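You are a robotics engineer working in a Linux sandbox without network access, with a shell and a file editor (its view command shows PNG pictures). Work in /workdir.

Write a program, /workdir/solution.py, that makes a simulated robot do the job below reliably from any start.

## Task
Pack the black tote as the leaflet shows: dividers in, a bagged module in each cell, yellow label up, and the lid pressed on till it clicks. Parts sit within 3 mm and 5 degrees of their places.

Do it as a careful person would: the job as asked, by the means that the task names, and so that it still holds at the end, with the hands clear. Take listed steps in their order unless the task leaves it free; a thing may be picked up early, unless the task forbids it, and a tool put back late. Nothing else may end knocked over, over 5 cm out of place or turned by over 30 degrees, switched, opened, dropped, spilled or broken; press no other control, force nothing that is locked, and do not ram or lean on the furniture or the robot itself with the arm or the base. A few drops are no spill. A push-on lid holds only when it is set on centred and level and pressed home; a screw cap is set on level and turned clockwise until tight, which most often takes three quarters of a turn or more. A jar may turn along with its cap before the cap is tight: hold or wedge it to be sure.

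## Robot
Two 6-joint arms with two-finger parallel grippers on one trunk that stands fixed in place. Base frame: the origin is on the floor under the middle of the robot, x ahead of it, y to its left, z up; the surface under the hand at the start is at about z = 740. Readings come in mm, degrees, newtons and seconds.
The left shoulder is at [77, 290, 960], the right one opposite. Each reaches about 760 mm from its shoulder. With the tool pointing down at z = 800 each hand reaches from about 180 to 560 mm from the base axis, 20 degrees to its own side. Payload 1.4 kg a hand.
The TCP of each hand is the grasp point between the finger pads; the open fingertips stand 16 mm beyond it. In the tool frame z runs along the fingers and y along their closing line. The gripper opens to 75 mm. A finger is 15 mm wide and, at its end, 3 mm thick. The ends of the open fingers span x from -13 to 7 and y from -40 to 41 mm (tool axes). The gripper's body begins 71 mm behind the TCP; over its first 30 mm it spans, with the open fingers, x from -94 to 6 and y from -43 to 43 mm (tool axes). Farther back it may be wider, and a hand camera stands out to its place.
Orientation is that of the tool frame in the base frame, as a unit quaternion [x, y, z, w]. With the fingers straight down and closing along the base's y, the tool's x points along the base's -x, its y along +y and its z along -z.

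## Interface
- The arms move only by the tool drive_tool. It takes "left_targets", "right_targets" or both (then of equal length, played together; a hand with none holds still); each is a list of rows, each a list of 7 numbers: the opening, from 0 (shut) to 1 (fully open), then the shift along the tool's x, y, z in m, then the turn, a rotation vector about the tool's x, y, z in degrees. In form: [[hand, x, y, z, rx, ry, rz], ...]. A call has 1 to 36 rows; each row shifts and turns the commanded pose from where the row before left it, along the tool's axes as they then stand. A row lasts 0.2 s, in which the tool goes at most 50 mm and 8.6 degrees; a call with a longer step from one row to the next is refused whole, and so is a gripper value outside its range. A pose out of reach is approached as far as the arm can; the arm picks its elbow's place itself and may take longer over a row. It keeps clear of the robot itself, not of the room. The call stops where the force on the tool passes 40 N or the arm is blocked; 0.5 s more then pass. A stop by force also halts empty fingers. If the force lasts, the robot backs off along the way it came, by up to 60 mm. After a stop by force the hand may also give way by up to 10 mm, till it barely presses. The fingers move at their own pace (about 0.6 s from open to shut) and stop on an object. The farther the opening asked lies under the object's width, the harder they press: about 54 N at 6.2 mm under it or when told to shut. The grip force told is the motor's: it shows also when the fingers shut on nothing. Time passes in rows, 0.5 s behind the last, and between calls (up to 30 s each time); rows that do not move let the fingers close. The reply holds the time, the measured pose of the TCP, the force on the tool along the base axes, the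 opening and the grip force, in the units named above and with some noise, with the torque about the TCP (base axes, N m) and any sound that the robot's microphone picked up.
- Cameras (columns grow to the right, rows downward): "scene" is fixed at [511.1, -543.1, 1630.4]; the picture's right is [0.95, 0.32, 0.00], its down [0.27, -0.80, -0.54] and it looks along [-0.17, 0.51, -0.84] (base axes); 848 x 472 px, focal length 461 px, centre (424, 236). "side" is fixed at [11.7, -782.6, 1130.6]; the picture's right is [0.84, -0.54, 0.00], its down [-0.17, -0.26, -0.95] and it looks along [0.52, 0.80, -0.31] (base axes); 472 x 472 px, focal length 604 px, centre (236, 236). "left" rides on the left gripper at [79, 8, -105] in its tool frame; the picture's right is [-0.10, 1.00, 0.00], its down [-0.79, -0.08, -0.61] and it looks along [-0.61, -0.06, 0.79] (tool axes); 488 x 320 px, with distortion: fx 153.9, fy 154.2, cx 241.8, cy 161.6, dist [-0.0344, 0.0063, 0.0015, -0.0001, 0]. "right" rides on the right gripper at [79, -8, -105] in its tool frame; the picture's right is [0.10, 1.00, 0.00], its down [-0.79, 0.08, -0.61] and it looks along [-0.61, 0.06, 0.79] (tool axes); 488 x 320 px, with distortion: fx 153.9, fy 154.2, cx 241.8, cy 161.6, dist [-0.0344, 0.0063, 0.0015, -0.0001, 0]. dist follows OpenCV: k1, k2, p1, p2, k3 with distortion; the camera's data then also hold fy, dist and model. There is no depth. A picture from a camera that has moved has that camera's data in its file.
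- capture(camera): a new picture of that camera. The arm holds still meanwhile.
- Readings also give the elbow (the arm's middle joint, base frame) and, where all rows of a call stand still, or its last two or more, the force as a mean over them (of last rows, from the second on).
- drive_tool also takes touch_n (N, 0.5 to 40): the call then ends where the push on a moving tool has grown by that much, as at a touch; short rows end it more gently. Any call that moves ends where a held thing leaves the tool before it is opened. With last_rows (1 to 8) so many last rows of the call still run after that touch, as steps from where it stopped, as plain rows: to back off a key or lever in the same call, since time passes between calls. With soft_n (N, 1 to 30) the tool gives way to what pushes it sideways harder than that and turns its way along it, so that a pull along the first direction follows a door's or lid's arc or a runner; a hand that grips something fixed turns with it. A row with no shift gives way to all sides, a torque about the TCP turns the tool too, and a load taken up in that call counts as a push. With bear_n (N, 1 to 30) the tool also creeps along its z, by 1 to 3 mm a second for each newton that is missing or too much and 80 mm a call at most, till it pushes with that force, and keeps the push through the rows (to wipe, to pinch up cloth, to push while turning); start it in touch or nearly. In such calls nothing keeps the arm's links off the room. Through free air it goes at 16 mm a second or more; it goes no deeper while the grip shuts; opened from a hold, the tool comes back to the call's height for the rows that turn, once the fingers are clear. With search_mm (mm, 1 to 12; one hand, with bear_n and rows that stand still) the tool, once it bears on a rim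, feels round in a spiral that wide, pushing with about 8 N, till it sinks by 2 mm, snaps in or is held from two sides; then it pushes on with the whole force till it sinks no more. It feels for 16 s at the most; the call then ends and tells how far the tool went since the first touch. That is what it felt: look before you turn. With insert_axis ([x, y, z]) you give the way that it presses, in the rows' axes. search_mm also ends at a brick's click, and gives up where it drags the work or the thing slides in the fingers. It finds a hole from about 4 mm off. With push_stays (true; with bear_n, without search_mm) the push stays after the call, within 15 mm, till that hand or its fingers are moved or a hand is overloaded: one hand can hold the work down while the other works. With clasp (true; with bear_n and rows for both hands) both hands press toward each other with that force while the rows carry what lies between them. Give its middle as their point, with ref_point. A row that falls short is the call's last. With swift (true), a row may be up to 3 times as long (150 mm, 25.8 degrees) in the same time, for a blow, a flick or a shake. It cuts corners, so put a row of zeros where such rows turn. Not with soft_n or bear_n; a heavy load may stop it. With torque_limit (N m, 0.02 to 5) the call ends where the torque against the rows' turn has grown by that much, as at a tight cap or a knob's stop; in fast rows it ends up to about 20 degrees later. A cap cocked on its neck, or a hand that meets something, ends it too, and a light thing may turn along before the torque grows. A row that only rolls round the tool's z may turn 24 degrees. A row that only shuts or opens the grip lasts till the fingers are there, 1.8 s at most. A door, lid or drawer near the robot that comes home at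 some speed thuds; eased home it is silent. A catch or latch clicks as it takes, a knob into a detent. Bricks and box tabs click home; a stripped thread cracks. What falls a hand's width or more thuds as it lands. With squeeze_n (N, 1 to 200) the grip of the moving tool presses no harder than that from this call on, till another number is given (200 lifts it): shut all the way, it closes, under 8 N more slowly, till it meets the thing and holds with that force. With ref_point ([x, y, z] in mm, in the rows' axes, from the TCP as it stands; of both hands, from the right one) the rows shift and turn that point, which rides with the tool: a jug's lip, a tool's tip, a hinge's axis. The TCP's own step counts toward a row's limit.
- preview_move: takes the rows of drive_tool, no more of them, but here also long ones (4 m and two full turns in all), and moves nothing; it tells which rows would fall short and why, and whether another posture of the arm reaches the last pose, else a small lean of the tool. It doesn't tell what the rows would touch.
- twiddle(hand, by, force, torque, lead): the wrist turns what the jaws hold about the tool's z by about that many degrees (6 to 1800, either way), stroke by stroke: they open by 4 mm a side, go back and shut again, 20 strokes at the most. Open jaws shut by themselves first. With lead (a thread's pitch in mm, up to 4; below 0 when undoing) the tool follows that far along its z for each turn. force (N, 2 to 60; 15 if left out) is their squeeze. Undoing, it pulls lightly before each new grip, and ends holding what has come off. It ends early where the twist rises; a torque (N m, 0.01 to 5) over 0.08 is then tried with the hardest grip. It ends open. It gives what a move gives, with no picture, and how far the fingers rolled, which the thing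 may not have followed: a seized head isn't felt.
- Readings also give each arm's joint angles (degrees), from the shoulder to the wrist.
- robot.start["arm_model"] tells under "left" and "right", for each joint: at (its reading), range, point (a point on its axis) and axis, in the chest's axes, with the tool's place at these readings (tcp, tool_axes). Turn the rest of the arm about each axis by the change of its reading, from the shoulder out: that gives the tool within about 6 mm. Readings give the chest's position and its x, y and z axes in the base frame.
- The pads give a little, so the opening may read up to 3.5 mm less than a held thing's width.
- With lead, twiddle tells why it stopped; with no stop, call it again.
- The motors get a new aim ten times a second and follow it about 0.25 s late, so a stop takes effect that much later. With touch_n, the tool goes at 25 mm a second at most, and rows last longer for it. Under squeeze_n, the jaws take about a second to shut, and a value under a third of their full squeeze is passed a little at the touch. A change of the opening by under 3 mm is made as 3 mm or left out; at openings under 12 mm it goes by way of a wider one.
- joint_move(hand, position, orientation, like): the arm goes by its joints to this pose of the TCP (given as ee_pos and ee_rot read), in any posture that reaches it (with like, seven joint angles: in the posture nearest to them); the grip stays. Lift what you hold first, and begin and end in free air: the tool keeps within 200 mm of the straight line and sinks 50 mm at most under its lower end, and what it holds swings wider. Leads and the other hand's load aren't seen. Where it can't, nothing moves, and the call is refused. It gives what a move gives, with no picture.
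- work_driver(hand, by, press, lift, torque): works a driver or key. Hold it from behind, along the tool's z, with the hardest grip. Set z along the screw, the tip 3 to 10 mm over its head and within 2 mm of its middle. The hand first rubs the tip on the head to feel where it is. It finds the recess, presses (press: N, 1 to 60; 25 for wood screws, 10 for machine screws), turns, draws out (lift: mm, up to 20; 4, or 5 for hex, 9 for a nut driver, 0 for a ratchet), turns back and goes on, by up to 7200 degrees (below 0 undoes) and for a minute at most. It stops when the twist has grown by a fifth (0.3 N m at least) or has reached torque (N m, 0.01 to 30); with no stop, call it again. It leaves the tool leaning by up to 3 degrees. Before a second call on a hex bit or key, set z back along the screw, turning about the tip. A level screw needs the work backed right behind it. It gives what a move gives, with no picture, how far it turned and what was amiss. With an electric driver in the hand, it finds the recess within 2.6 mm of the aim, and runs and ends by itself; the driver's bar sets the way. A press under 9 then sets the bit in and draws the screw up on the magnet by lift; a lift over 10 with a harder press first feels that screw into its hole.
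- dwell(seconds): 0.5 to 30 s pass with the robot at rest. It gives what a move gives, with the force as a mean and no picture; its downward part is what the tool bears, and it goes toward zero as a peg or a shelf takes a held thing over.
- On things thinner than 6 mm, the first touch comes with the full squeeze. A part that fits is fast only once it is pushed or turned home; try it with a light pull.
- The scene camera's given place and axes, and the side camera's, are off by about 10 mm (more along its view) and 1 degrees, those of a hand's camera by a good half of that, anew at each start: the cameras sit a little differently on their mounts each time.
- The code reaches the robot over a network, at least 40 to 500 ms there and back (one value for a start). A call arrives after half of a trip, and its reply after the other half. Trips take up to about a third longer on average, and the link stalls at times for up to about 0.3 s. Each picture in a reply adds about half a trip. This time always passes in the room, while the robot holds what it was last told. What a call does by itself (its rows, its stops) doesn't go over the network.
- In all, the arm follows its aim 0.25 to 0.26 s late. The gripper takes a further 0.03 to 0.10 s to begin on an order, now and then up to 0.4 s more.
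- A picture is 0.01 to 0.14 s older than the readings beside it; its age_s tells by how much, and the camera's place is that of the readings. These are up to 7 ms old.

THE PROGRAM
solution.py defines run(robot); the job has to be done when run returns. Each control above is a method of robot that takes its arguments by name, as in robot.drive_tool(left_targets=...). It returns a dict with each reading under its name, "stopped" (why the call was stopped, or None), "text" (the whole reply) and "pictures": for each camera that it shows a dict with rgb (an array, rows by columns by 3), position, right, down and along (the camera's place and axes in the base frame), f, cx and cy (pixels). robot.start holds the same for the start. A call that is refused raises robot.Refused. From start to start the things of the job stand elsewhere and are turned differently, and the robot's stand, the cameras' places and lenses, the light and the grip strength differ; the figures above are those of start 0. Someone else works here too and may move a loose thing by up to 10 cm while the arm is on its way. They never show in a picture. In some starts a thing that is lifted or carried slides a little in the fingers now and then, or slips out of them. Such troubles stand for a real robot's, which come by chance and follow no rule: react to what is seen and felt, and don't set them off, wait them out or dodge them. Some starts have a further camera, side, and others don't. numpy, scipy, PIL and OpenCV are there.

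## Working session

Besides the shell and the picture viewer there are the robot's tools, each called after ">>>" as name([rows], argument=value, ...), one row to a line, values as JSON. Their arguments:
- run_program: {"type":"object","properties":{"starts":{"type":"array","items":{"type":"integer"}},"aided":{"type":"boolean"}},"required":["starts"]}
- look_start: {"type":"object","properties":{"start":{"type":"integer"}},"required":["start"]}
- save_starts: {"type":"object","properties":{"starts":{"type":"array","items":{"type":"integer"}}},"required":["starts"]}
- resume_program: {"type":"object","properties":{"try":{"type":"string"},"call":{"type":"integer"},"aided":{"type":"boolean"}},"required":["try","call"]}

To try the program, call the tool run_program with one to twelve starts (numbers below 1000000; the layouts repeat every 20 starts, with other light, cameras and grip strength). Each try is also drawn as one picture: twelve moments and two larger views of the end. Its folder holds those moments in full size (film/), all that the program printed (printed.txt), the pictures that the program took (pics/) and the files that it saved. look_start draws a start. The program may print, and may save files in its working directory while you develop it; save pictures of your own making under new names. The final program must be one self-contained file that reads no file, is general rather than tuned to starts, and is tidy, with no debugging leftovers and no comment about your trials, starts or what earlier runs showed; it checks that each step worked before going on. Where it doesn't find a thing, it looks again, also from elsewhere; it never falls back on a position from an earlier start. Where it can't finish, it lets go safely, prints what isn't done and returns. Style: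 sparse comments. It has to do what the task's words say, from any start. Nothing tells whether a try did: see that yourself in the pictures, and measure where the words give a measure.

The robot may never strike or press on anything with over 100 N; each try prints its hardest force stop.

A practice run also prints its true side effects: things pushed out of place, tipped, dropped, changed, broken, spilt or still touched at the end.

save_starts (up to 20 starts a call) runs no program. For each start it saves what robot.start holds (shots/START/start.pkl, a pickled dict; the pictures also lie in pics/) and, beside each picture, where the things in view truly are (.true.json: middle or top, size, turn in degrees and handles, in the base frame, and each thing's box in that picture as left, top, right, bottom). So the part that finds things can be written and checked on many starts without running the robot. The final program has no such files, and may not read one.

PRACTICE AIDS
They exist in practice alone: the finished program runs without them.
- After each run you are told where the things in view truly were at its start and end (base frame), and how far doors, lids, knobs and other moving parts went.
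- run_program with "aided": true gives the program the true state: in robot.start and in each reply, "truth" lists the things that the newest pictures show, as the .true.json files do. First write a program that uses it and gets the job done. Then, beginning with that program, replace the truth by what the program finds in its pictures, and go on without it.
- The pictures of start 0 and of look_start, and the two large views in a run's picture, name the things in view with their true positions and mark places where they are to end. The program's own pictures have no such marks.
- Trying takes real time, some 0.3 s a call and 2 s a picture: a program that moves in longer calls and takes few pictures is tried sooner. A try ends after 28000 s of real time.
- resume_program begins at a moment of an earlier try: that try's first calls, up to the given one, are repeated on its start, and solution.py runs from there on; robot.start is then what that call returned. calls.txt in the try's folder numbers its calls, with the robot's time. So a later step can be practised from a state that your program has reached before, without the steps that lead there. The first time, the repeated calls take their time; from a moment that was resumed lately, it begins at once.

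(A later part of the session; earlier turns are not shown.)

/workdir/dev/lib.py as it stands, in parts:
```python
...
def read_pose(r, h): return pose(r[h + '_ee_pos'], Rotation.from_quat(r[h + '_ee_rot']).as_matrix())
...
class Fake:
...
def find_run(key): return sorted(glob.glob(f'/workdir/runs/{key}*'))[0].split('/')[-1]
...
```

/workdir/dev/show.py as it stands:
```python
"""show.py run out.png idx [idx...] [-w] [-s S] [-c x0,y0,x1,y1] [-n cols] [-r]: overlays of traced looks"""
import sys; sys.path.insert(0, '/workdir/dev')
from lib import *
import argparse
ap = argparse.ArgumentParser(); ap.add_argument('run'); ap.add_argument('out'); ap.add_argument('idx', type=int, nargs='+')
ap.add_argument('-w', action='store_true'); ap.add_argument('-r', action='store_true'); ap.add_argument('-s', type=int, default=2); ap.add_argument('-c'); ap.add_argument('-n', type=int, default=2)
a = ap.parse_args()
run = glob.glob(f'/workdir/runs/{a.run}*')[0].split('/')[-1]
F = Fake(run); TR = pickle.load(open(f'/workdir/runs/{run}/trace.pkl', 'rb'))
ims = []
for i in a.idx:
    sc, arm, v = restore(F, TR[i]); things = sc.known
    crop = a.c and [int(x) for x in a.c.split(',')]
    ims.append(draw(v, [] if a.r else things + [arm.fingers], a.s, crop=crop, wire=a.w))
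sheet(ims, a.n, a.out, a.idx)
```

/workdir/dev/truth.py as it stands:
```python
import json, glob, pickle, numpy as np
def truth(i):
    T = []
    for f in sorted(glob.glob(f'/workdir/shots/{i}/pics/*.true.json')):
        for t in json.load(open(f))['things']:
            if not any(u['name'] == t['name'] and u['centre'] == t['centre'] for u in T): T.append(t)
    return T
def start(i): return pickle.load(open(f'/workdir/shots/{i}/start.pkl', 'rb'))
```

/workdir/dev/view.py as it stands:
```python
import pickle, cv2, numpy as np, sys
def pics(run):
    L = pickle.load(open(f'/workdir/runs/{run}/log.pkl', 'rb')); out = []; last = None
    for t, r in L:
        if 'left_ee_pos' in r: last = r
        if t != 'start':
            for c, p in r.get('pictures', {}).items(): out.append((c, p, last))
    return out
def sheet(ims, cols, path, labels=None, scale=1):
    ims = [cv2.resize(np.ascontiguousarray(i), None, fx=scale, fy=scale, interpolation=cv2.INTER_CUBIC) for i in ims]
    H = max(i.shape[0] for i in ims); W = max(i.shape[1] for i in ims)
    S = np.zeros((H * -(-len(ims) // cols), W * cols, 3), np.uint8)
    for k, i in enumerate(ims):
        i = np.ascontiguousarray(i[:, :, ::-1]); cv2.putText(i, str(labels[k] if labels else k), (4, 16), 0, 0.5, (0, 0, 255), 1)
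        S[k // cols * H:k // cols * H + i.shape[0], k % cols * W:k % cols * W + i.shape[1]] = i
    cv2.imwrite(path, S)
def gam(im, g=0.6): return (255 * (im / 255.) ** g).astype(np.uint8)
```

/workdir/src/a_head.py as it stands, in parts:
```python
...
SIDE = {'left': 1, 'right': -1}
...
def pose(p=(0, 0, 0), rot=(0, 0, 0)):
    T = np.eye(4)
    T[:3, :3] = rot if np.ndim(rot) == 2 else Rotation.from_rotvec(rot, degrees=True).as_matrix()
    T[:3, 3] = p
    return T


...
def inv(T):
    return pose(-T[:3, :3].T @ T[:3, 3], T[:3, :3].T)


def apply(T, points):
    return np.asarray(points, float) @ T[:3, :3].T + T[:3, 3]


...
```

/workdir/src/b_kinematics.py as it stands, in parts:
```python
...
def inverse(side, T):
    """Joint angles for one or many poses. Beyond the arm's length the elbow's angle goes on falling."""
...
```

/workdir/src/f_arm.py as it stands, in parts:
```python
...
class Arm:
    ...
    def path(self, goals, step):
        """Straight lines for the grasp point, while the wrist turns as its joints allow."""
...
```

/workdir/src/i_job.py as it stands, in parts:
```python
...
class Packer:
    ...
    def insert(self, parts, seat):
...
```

```bash
cd /workdir && cat > tmp/f.py <<'E'
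import sys; sys.path.insert(0,'dev')
from lib import *
for key in ['011_start0','011_start3','011_start16','011_start11']:
    F=Fake(find_run(key)); 
    for h,side in SIDE.items():
        cmd=read_pose(F.start,h); last=F.start; R=[]
        for c,r in F.L[1:]:
            if 'left_ee_pos' not in r: continue
            rows=c[1].get(h+'_targets')
            if rows:
                prev=cmd.copy(); goal=read_pose(last,h)
                for row in rows: 
                    st=pose(np.array(row[1:4])*1000,row[4:]); cmd=cmd@st; goal=goal@st
                if 'out of reach' in r['text'] or r['stopped']: cmd=read_pose(r,h)
                q0,q1,qg,qc=[inverse(side,T) for T in (read_pose(last,h),read_pose(r,h),goal,cmd)]
                R.append((len(rows),qg-q0,q1-q0,qc-q1))
            last=r
        if h=='right' and key=='011_start3':
            for n,w,m,lag in R[60:100]: print(n,w[:5],m[:5],lag[:5])
        S=[(w,m) for n,w,m,l in R if n<=2]; W=np.array([s[0] for s in S]); M=np.array([s[1] for s in S])
        print(key,h,len(S),'gain',(W*M).sum(0)/(W*W).sum(0),'rms err',(M-W).std(0))
E
python3 tmp/f.py
```

```text
011_start0 left 106 gain [0.97 0.84 1.06 0.99 0.77 0.81] rms err [0.08 0.33 0.55 0.46 0.14 0.12]
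011_start0 right 22 gain [0.96 0.91 0.78 0.55 1.   0.99] rms err [0.16 0.69 1.49 1.28 0.22 0.18]
011_start3 left 100 gain [0.96 0.9  0.93 0.94 0.82 0.96] rms err [0.11 0.29 0.57 0.46 0.16 0.16]
1 [-0.06  0.24 -0.06  0.14 -0.22] [-0.1   0.4   0.22 -0.33 -0.32] [ 0.07  0.1   0.15 -0.58 -0.39]
2 [0. 0. 0. 0. 0.] [-0.06 -0.04  0.02 -0.07 -0.14] [ 0.13  0.14  0.13 -0.51 -0.25]
3 [-0.09 -1.38 -3.26  4.62 -0.03] [-0.03 -1.01 -2.65  3.69 -0.23] [ 0.06 -0.28 -0.38  0.38 -0.05]
1 [ 0.01 -0.83 -2.27  3.08  0.28] [-0.06 -0.86 -2.32  3.3   0.01] [ 0.13 -0.23 -0.38  0.18  0.22]
9 [-32.85 -47.95  69.37 -13.74  -0.37] [-32.73 -48.25  68.87 -13.68  -0.08] [ 0.13 -0.24  0.52 -0.03 -0.34]
3 [ 0.02  4.37  4.45 -7.79  0.12] [ 0.11  3.43  4.93 -7.67  0.01] [ 0.09  0.74  0.06 -0.21 -0.22]
4 [ 0.05  5.    2.17 -6.79  0.19] [ 0.03  5.4   2.01 -6.75  0.01] [ 0.13  0.37  0.2  -0.25 -0.05]
2 [0. 0. 0. 0. 0.] [ 0.15  0.06  0.28 -0.28  0.08] [-0.02  0.31 -0.08  0.03 -0.13]
6 [  0.11 -11.26 -10.46  21.68   0.07] [  0.04 -10.64 -10.37  21.58  -0.07] [ 0.   -0.31 -0.15  0.12  0.02]
11 [ 35.51  42.84 -59.96   8.94   2.06] [ 35.37  41.99 -59.13   8.49   2.23] [ 0.29  0.48 -0.78  0.49  0.06]
2 [ 0.2   1.37 -0.68 -0.63 -0.36] [ 0.3   1.68 -1.3  -0.06 -0.26] [ 0.19  0.18 -0.17 -0.08 -0.05]
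2 [-0.1  -0.18  2.18 -2.24 -0.06] [-0.04  0.15  1.12 -1.63 -0.01] [ 0.13 -0.15  0.89 -0.69 -0.1 ]
1 [-0.11 -0.12  1.18 -0.89 -0.06] [-0.05 -0.09  1.95 -1.39  0.04] [ 0.08 -0.16  0.1  -0.18 -0.19]
1 [-0.01  0.04 -0.06 -0.31 -0.05] [ 0.09  0.05 -0.03 -0.14  0.  ] [-0.02 -0.17  0.07 -0.35 -0.25]
1 [-0.11  0.05 -0.03 -0.25 -0.05] [-0.17  0.1   0.03 -0.7   0.04] [ 0.04 -0.22  0.01  0.1  -0.34]
1 [ 0.09  0.08 -0.19  0.47 -0.05] [ 0.12 -0.07  0.15  0.29 -0.19] [ 0.01 -0.07 -0.32  0.27 -0.2 ]
1 [-0.01  0.09 -0.16  0.14  0.15] [-0.18  0.07 -0.48  0.45 -0.25] [ 0.18 -0.05 -0.   -0.03  0.2 ]
1 [-0.08 -0.1   0.09 -0.17  0.08] [ 0.01 -0.1  -0.02 -0.    0.11] [ 0.09 -0.04  0.11 -0.19  0.17]
2 [-0.08  0.13  1.18 -1.38  0.08] [ 0.05  0.06  1.07 -1.28  0.33] [-0.04  0.03  0.22 -0.29 -0.07]
2 [-0.08  0.37  0.73 -0.97 -0.21] [-0.13  0.15  0.82 -1.2  -0.13] [ 0.02  0.26  0.12 -0.06 -0.16]
2 [-0.07  0.52  0.51 -0.59 -0.21] [ 0.    0.37  0.62 -0.64 -0.07] [-0.06  0.4   0.01 -0.01 -0.3 ]
1 [ 0.02  0.32  0.74 -1.12  0.09] [-0.03  0.38  0.54 -0.91 -0.13] [-0.    0.35  0.2  -0.23 -0.08]
1 [ 0.03  0.16  0.75 -1.07  0.09] [ 0.01  0.39  0.59 -0.95 -0.02] [ 0.02  0.12  0.36 -0.35  0.04]
1 [-0.02  0.14  1.05 -1.29  0.05] [-0.02  0.03  1.14 -1.19  0.02] [ 0.01  0.24  0.26 -0.44  0.06]
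1 [-0.02  0.48  0.53 -1.   -0.05] [-0.02  0.2   1.   -1.54 -0.04] [ 0.    0.52 -0.23  0.1   0.05]
2 [-0.02  0.49  0.55 -0.84  0.05] [-0.08  0.32  0.76 -1.07 -0.01] [ 0.05  0.69 -0.44  0.34  0.11]
2 [ 0.08  0.72  0.23 -0.75 -0.04] [ 0.07  0.78  0.13 -0.57  0.04] [ 0.07  0.62 -0.32  0.16  0.02]
2 [0. 0. 0. 0. 0.] [-0.02  0.1  -0.5   0.64 -0.09] [ 0.08  0.52  0.17 -0.48  0.12]
3 [ 0.02 -1.61 -3.    4.73  0.02] [ 0.02 -0.93 -1.92  3.55 -0.04] [ 0.09 -0.2  -0.83  0.66  0.18]
1 [-0.08 -1.19 -1.73  2.15  0.02] [ 0.05 -0.56 -2.79  3.07  0.32] [-0.03 -0.8   0.17 -0.24 -0.12]
10 [-37.43 -54.46  70.84  -9.15  -2.67] [-37.13 -54.15  70.09  -8.93  -2.43] [ 0.04 -0.76  0.59  0.22 -0.39]
3 [ 0.39  4.28  4.79 -8.21  0.9 ] [ 0.31  3.27  4.91 -7.56  0.51] [ 0.2   0.26  0.52 -0.49 -0.01]
4 [ 0.52  5.87  2.75 -8.33  0.39] [ 0.15  5.9   3.18 -8.83  0.09] [ 0.57  0.33  0.06 -0.07  0.29]
1 [ 0.16 -0.04 -0.34  0.43  0.17] [0.23 0.04 0.11 0.13 0.02] [ 0.5   0.25 -0.4   0.23  0.45]
1 [ 0.06 -0.24 -0.34  0.13  0.17] [ 0.24  0.27 -0.66  0.17  0.48] [ 0.31 -0.25 -0.08  0.19  0.14]
2 [0. 0. 0. 0. 0.] [-0.04 -0.1  -0.12  0.3   0.08] [ 0.36 -0.15  0.04 -0.12  0.06]
6 [ -0.08 -12.38 -12.09  24.5   -0.04] [  0.14 -12.25 -11.65  24.21   0.01] [ 0.16 -0.31 -0.39  0.18  0.01]
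12 [ 38.87  49.7  -61.12   3.51   2.05] [ 38.7   49.13 -61.21   3.66   2.46] [ 0.12  0.51 -0.67  0.28 -0.1 ]
2 [ 0.46  1.05  0.15 -0.98 -0.39] [ 0.27  1.31 -0.34 -0.32 -0.34] [ 0.3   0.25 -0.19 -0.38 -0.16]
1 [ 0.06  0.09  1.62 -2.2  -0.19] [ 0.19  0.23  0.83 -2.   -0.03] [ 0.17  0.12  0.59 -0.58 -0.31]
011_start3 right 179 gain [0.91 0.93 0.95 0.96 0.72 0.88] rms err [0.09 0.23 0.4  0.34 0.15 0.17]
011_start16 left 169 gain [0.93 0.95 0.96 0.99 0.76 0.98] rms err [0.1  0.23 0.32 0.31 0.16 0.14]
011_start16 right 111 gain [0.96 0.86 0.94 0.95 0.76 0.92] rms err [0.08 0.38 0.75 0.5  0.16 0.17]
011_start11 left 100 gain [0.96 0.95 0.94 0.95 0.74 1.01] rms err [0.08 0.23 0.39 0.33 0.16 0.12]
011_start11 right 67 gain [0.92 0.98 0.99 0.99 0.7  0.97] rms err [0.1  0.33 0.63 0.48 0.19 0.13]
```

```bash
cd /workdir && head -5 runs/011_start11/log.txt; python3 dev/show.py 011_start11 tmp/a.png 0 1 2 3 -s 2 -n 2; cat > dev/slides.py <<'E'
"""slides.py runs: jumps of held parts in the fingers (aided runs)"""
import sys; sys.path.insert(0,'/workdir/dev')
from lib import *
for key in sys.argv[1:]:
  for d in sorted(glob.glob(f'/workdir/runs/{key}*')):
    F=Fake(d.split('/')[-1]); prev={}; out=[]
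    for i,(n,r) in enumerate(F.L):
        if 'left_ee_pos' not in r: continue
        for h in SIDE:
            if r[h+'_finger_force']<15: prev.pop(h,None); continue
            T=read_pose(r,h); c=[x for x in r.get('truth',[]) if any(k in x['name'] for k in ('module','divider','lid')) and 'holder' not in x['name']]
            if not c: continue
            x=min(c,key=lambda x:np.linalg.norm(x['centre']-T[:3,3])); p=apply(inv(T),x['centre'])
            if h in prev and np.linalg.norm(p-prev[h][0])>3.5 and np.linalg.norm(p)<70: out.append('%d:%s %s tilt %s>%s'%(i,x['name'][:4],(p-prev[h][0]).round(0),prev[h][1],x.get('tilt')))
            if np.linalg.norm(p)<70: prev[h]=p,x.get('tilt')
    print(d.split('/')[-1], '; '.join(out))
E
python3 dev/slides.py 011 010 007
```

```text
p0 search lid 0.79
p0 search nest 0.73
p0 search bag holder 0.49
p2 search divider holder 0.65
p3 plan short divider left pitch,offset,lean,tilt (10,0,0.00,0.00)
011_start0 25:shor [ 0. 11.  1.] tilt 3>1; 70:long [-10.  -0.   4.] tilt 3>0; 114:long [-11.   1.   6.] tilt 3>1; 200:bagg [38. 17. 17.] tilt 1>3; 203:bagg [-24. -17. -17.] tilt 3>2; 209:bagg [-1. -3. -2.] tilt 1>1; 210:bagg [1. 3. 3.] tilt 1>1; 218:bagg [3. 1. 1.] tilt 0>0; 219:bagg [-4. -2. -2.] tilt 0>0; 222:bagg [20. 16. 10.] tilt 0>1
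011_start11 193:bagg [-4. -3.  0.] tilt 0>3; 196:bagg [3. 1. 2.] tilt 3>1; 230:bagg [-3. -1.  3.] tilt 0>1; 269:bagg [-3. -0.  2.] tilt 0>0
011_start16 25:shor [-0. -6.  2.] tilt 4>1; 68:long [-7. -1.  1.] tilt 2>1; 108:long [-7. -1.  1.] tilt 3>1; 154:long [-8. -2.  0.] tilt 3>1; 195:bagg [ 3.  8. -1.] tilt 8>1; 234:bagg [ 2.  8. -4.] tilt 0>1; 272:bagg [ 1.  9. -3.] tilt 1>0; 312:bagg [-2.  5.  5.] tilt 0>2; 349:bagg [-1.  5.  4.] tilt 1>3; 386:bagg [3. 3. 2.] tilt 0>0; 424:bagg [-1.  4.  4.] tilt 0>1; 460:bagg [-2.  5.  4.] tilt 0>1
011_start3 29:shor [ 1. -0.  4.] tilt 4>0; 69:long [3. 1. 3.] tilt 3>1; 108:long [5. 1. 6.] tilt 4>5; 150:long [3. 2. 4.] tilt 3>1; 191:bagg [5. 1. 2.] tilt 1>0; 231:bagg [6. 0. 1.] tilt 0>1; 264:bagg [5. 1. 1.] tilt 0>1; 303:bagg [7. 0. 1.] tilt 0>1; 341:bagg [5. 2. 0.] tilt 1>2; 380:bagg [5. 3. 3.] tilt 1>2; 421:bagg [-6. -3.  2.] tilt 1>1; 460:bagg [-5. -5.  0.] tilt 0>1
010_start7 191:bagg [-5. -3. -3.] tilt 1>3; 194:bagg [6. 3. 6.] tilt 3>2; 226:bagg [-1.  1.  3.] tilt 0>2; 273:bagg [ 0. -0.  5.] tilt 1>2
007_start7 151:bagg [-6. -3. -2.] tilt 1>2; 153:bagg [4. 6. 6.] tilt 2>1; 181:bagg [-6. -1. -1.] tilt 2>3; 183:bagg [3. 4. 8.] tilt 3>2; 192:bagg [-4. -0. -0.] tilt 10>23; 195:bagg [-4.  0.  1.] tilt 25>30; 213:bagg [-1.  0.  8.] tilt 2>1; 224:bagg [-4. -2. -3.] tilt 7>23; 231:bagg [ 12. -31. -28.] tilt 25>32; 248:bagg [-3.  2.  3.] tilt 1>1; 259:bagg [ 5.  0. -1.] tilt 7>20; 315:bagg [29. 29. 12.] tilt 88>82; 321:bagg [  1.   6. -13.] tilt 82>95
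```

View /workdir/tmp/a.png

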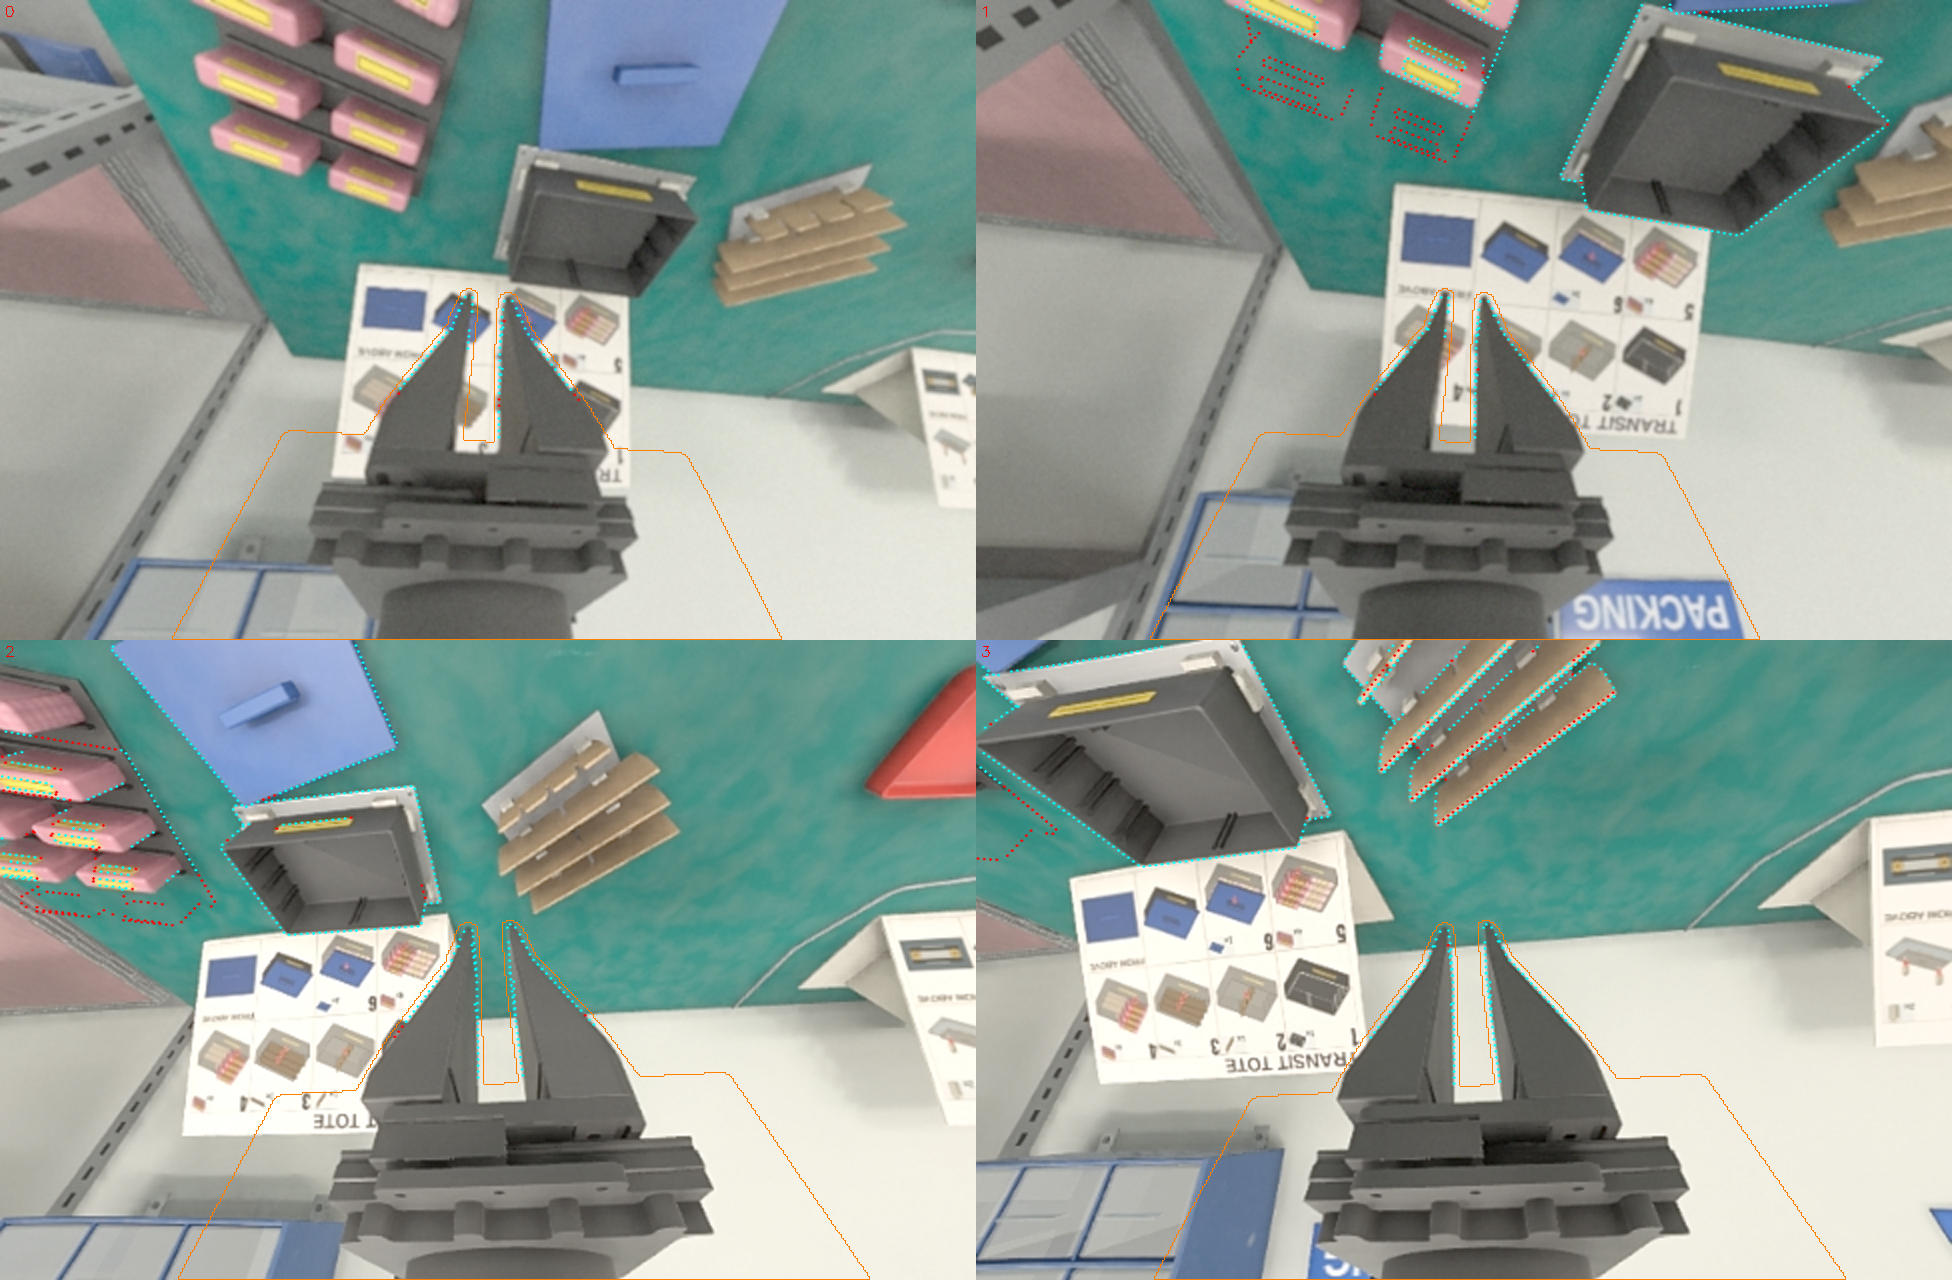

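```bash
cd /workdir && cat > dev/rel.py <<'E'
"""rel.py runs: true module position in the tote before release, after it and after the hand has left"""
import sys; sys.path.insert(0,'/workdir/dev')
from lib import *
for key in sys.argv[1:]:
  for d in sorted(glob.glob(f'/workdir/runs/{key}*')):
    F=Fake(d.split('/')[-1]); R=[r for n,r in F.L if 'left_ee_pos' in r]; print(d)
    for i in range(2,len(R)-3):
        for h in SIDE:
            if R[i-1][h+'_finger_force']>15 and R[i][h+'_finger_force']<10 and R[i-1][h+'_finger_gap']>15:
                T=read_pose(R[i-1],h); out=[]
                for r in R[i-2:i+3]:
                    tr=r.get('truth',[]); c=[x for x in tr if 'module' in x['name']]; t=[x for x in tr if 'black tote' in x['name']]
                    if not c or not t: out.append('?'); continue
                    x=min(c,key=lambda x:np.linalg.norm(x['centre'][:2]-T[:2,3])); p=np.array(x['centre'])-t[0]['centre']
                    out.append('%3d %3d %2d t%d'%(*p,x['tilt']))
                print(h[0],'toolx',T[:3,0].round(1),'|'.join(out),'arm moved',(read_pose(R[i],h)-T)[:3,3].round(1))
E
python3 dev/rel.py 011_start3 011_start16 011_start11
```

```text
/workdir/runs/011_start3
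r toolx [ 0.  -1.  -0.2]  46  44 29 t0| 47  45 24 t0| 45  45 -1 t0| 45  45 -1 t0| 45  45 -1 t0 arm moved [-2.9 -0.4 -2.5]
r toolx [ 0.  -1.  -0.2]  17  45 16 t1| 15  45 13 t1| 16  46 -1 t0| 15  45 -1 t0| 15  45 -1 t0 arm moved [0.3 0.1 0.2]
r toolx [ 0.  -1.  -0.2] -16  45 21 t1|-16  44 14 t0|-16  44 -1 t0|-16  44 -1 t0|-16  44 -1 t0 arm moved [-0.2  0.   1.3]
r toolx [ 0.  -1.  -0.2] -46  45 27 t0|-47  45 23 t0|-44  45 -1 t0|-44  45 -1 t0|-44  45 -1 t0 arm moved [ 1.4  0.9 -1.4]
r toolx [ 0.  -1.  -0.2]  45 -42 20 t1| 45 -42 20 t1| 44 -42 -1 t0| 44 -42 -1 t0| 44 -42 -1 t0 arm moved [2.4 0.7 1.3]
r toolx [ 0.  -1.  -0.1]  14 -41 15 t1| 16 -40 12 t1| 16 -40 -1 t0| 16 -40 -1 t0| 16 -40 -1 t0 arm moved [ 0.1 -0.2 -1.2]
r toolx [-0.   1.  -0.2] -17 -43 13 t1|-16 -44 12 t1|-15 -44 -1 t0|-15 -44 -1 t0|-15 -44 -1 t0 arm moved [ 0.4 -0.3  0.2]
r toolx [-0.  1. -0.] -47 -44 27 t1|-47 -44 23 t1|-45 -46 -1 t0|-45 -46 -1 t0|-45 -46 -1 t0 arm moved [3.8 1.1 0.5]
/workdir/runs/011_start16
l toolx [-0.1  0.9 -0.4]  47  44 27 t1| 47  44 23 t1| 48  44 -1 t0| 48  44 -1 t0| 48  44 -1 t0 arm moved [ 0.  -0.2 -0.1]
l toolx [-0.1  0.9 -0.4]  17  43 22 t1| 17  43 16 t1| 17  43 -1 t0| 17  43 -1 t0| 17  43 -1 t0 arm moved [-0.1  0.3 -1.2]
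l toolx [-0.1  0.9 -0.4] -14  43 16 t1|-15  44 12 t1|-15  43 -1 t0|-15  43 -1 t0|-15  43 -1 t0 arm moved [-0.2 -0.3  0.1]
r toolx [-0.1 -0.9 -0.3] -48  44 27 t0|-47  44 24 t0|-46  45 -1 t0|-46  45 -1 t0|-46  45 -1 t0 arm moved [ 2.4 -0.8 -0.5]
r toolx [-0.1 -0.9 -0.3]  45 -44 28 t0| 45 -44 25 t0| 43 -44 -1 t0| 43 -44 -1 t0| 43 -44 -1 t0 arm moved [-1.   0.1  0.6]
r toolx [-0.1 -0.9 -0.3]  13 -43 15 t0| 13 -43 15 t0| 14 -43 -1 t0| 14 -43 -1 t0| 14 -43 -1 t0 arm moved [ 0.2 -0.2 -0.1]
r toolx [-0.1 -1.  -0.1] -18 -44 12 t0|-17 -43 12 t1|-17 -43 -1 t0|-17 -43 -1 t0|-17 -43 -1 t0 arm moved [0.6 0.9 0. ]
r toolx [-0.1 -1.  -0.1] -46 -45 27 t1|-46 -45 21 t1|-44 -45 -1 t0|-44 -45 -1 t0|-44 -45 -1 t0 arm moved [2.1 1.2 0.2]
/workdir/runs/011_start11
r toolx [-0.1 -0.9 -0.3]  45  43 31 t1| 45  43 23 t1| 45  45 -1 t0| 45  45 -1 t0| 45  45 -1 t0 arm moved [-2.  -0.1  0.1]
r toolx [-0.1 -0.9 -0.3]  15  44 19 t0| 15  44 15 t0| 15  44 -1 t0| 15  44 -1 t0| 15  44 -1 t0 arm moved [-0.8 -0.3 -1.1]
r toolx [-0.1 -1.  -0.2] -17  44 15 t1|-17  44 12 t1|-17  45 -1 t0|-17  45 -1 t0|-17  45 -1 t0 arm moved [0.3 1.3 0.1]
```

```bash
cd /workdir && cat > tmp/f.py <<'E'
import sys; sys.path.insert(0,'dev')
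from lib import *
for key in ['011_start3','011_start16']:
    F=Fake(find_run(key)); R=[r for n,r in F.L if 'left_ee_pos' in r]
    for i in range(2,len(R)-3):
        for h in SIDE:
            if R[i-1][h+'_finger_force']>15 and R[i][h+'_finger_force']<10 and R[i-1][h+'_finger_gap']>15:
                print(h[0],[ (r[h+'_ee_pos'], r[h+'_force'], r[h+'_finger_gap'], r[h+'_finger_force']) for r in R[i-1:i+1]], round(R[i]['t']-R[i-1]['t'],1))
E
python3 tmp/f.py; python3 dev/show.py 011_start3 tmp/a.png 120 121 -s 4 -n 2 -c 20,30,330,230
```

```text
r [([479.2, -19.6, 830.4], [0.9, 0.2, 0.7], 20.2, 33.0), ([476.3, -20.0, 827.9], [0.3, 0.2, 0.6], 25.2, 0.0)] 1.2
r [([448.6, -19.6, 816.6], [-2.2, -1.1, 0.2], 20.2, 32.2), ([448.9, -19.5, 816.8], [-0.4, 0.6, 1.4], 23.5, 0.0)] 1.3
r [([417.0, -19.2, 817.8], [0.6, 0.1, 0.3], 20.2, 32.3), ([416.8, -19.2, 819.1], [-0.6, -0.5, 0.8], 25.2, 0.1)] 1.0
r [([385.9, -18.8, 830.2], [0.0, 1.4, -0.4], 20.2, 33.0), ([387.3, -17.9, 828.8], [0.2, 0.1, 0.6], 25.2, 0.1)] 1.0
r [([476.6, -109.8, 825.2], [-1.6, -1.5, 0.4], 20.2, 32.6), ([479.0, -109.1, 826.5], [-0.4, 1.0, 1.0], 25.2, 0.1)] 1.2
r [([449.3, -106.4, 818.9], [0.0, -0.1, 0.0], 20.2, 31.7), ([449.4, -106.6, 817.7], [1.0, 0.0, -0.2], 25.2, 0.1)] 1.3
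r [([412.2, -110.7, 815.0], [-1.3, -1.9, -0.2], 20.2, 32.7), ([412.6, -111.0, 815.2], [-1.0, -0.4, 0.3], 23.8, 0.1)] 1.2
r [([380.6, -109.6, 826.8], [0.9, -0.4, 0.9], 20.4, 32.8), ([384.4, -108.5, 827.3], [-0.1, -0.9, 0.2], 25.5, 0.1)] 1.0
l [([476.4, 130.1, 827.3], [0.4, -0.4, -0.5], 20.3, 31.9), ([476.4, 129.9, 827.2], [-1.5, 0.9, 0.2], 25.3, 0.2)] 1.0
l [([446.3, 129.8, 817.2], [-1.0, 1.0, 0.2], 20.3, 32.3), ([446.2, 130.1, 816.0], [0.0, -0.3, 0.6], 25.3, 0.0)] 1.1
l [([414.0, 129.1, 815.0], [1.6, -0.4, 0.3], 20.3, 31.7), ([413.8, 128.8, 815.1], [1.0, -0.3, -0.4], 25.3, 0.1)] 1.2
r [([383.4, 116.3, 830.7], [-1.1, 0.4, -0.5], 20.3, 32.0), ([385.8, 115.5, 830.2], [-0.9, 0.1, 0.3], 25.3, 0.1)] 1.1
r [([472.2, 29.7, 828.1], [-2.9, -3.2, -1.1], 20.3, 31.9), ([471.2, 29.8, 828.7], [-0.5, -0.4, -1.0], 25.3, 0.1)] 1.2
r [([442.7, 31.6, 818.3], [1.1, 0.4, -0.6], 20.3, 31.8), ([442.9, 31.4, 818.2], [-0.6, -0.9, 0.4], 25.3, 0.0)] 1.2
r [([412.3, 29.6, 818.6], [-2.5, -1.2, 0.7], 20.3, 31.6), ([412.9, 30.5, 818.6], [-0.8, 0.0, 0.2], 25.3, 0.1)] 1.0
r [([382.8, 30.6, 827.5], [0.8, 1.0, -0.3], 20.3, 32.7), ([384.9, 31.8, 827.7], [0.7, -0.7, 0.6], 25.3, 0.0)] 1.2
```

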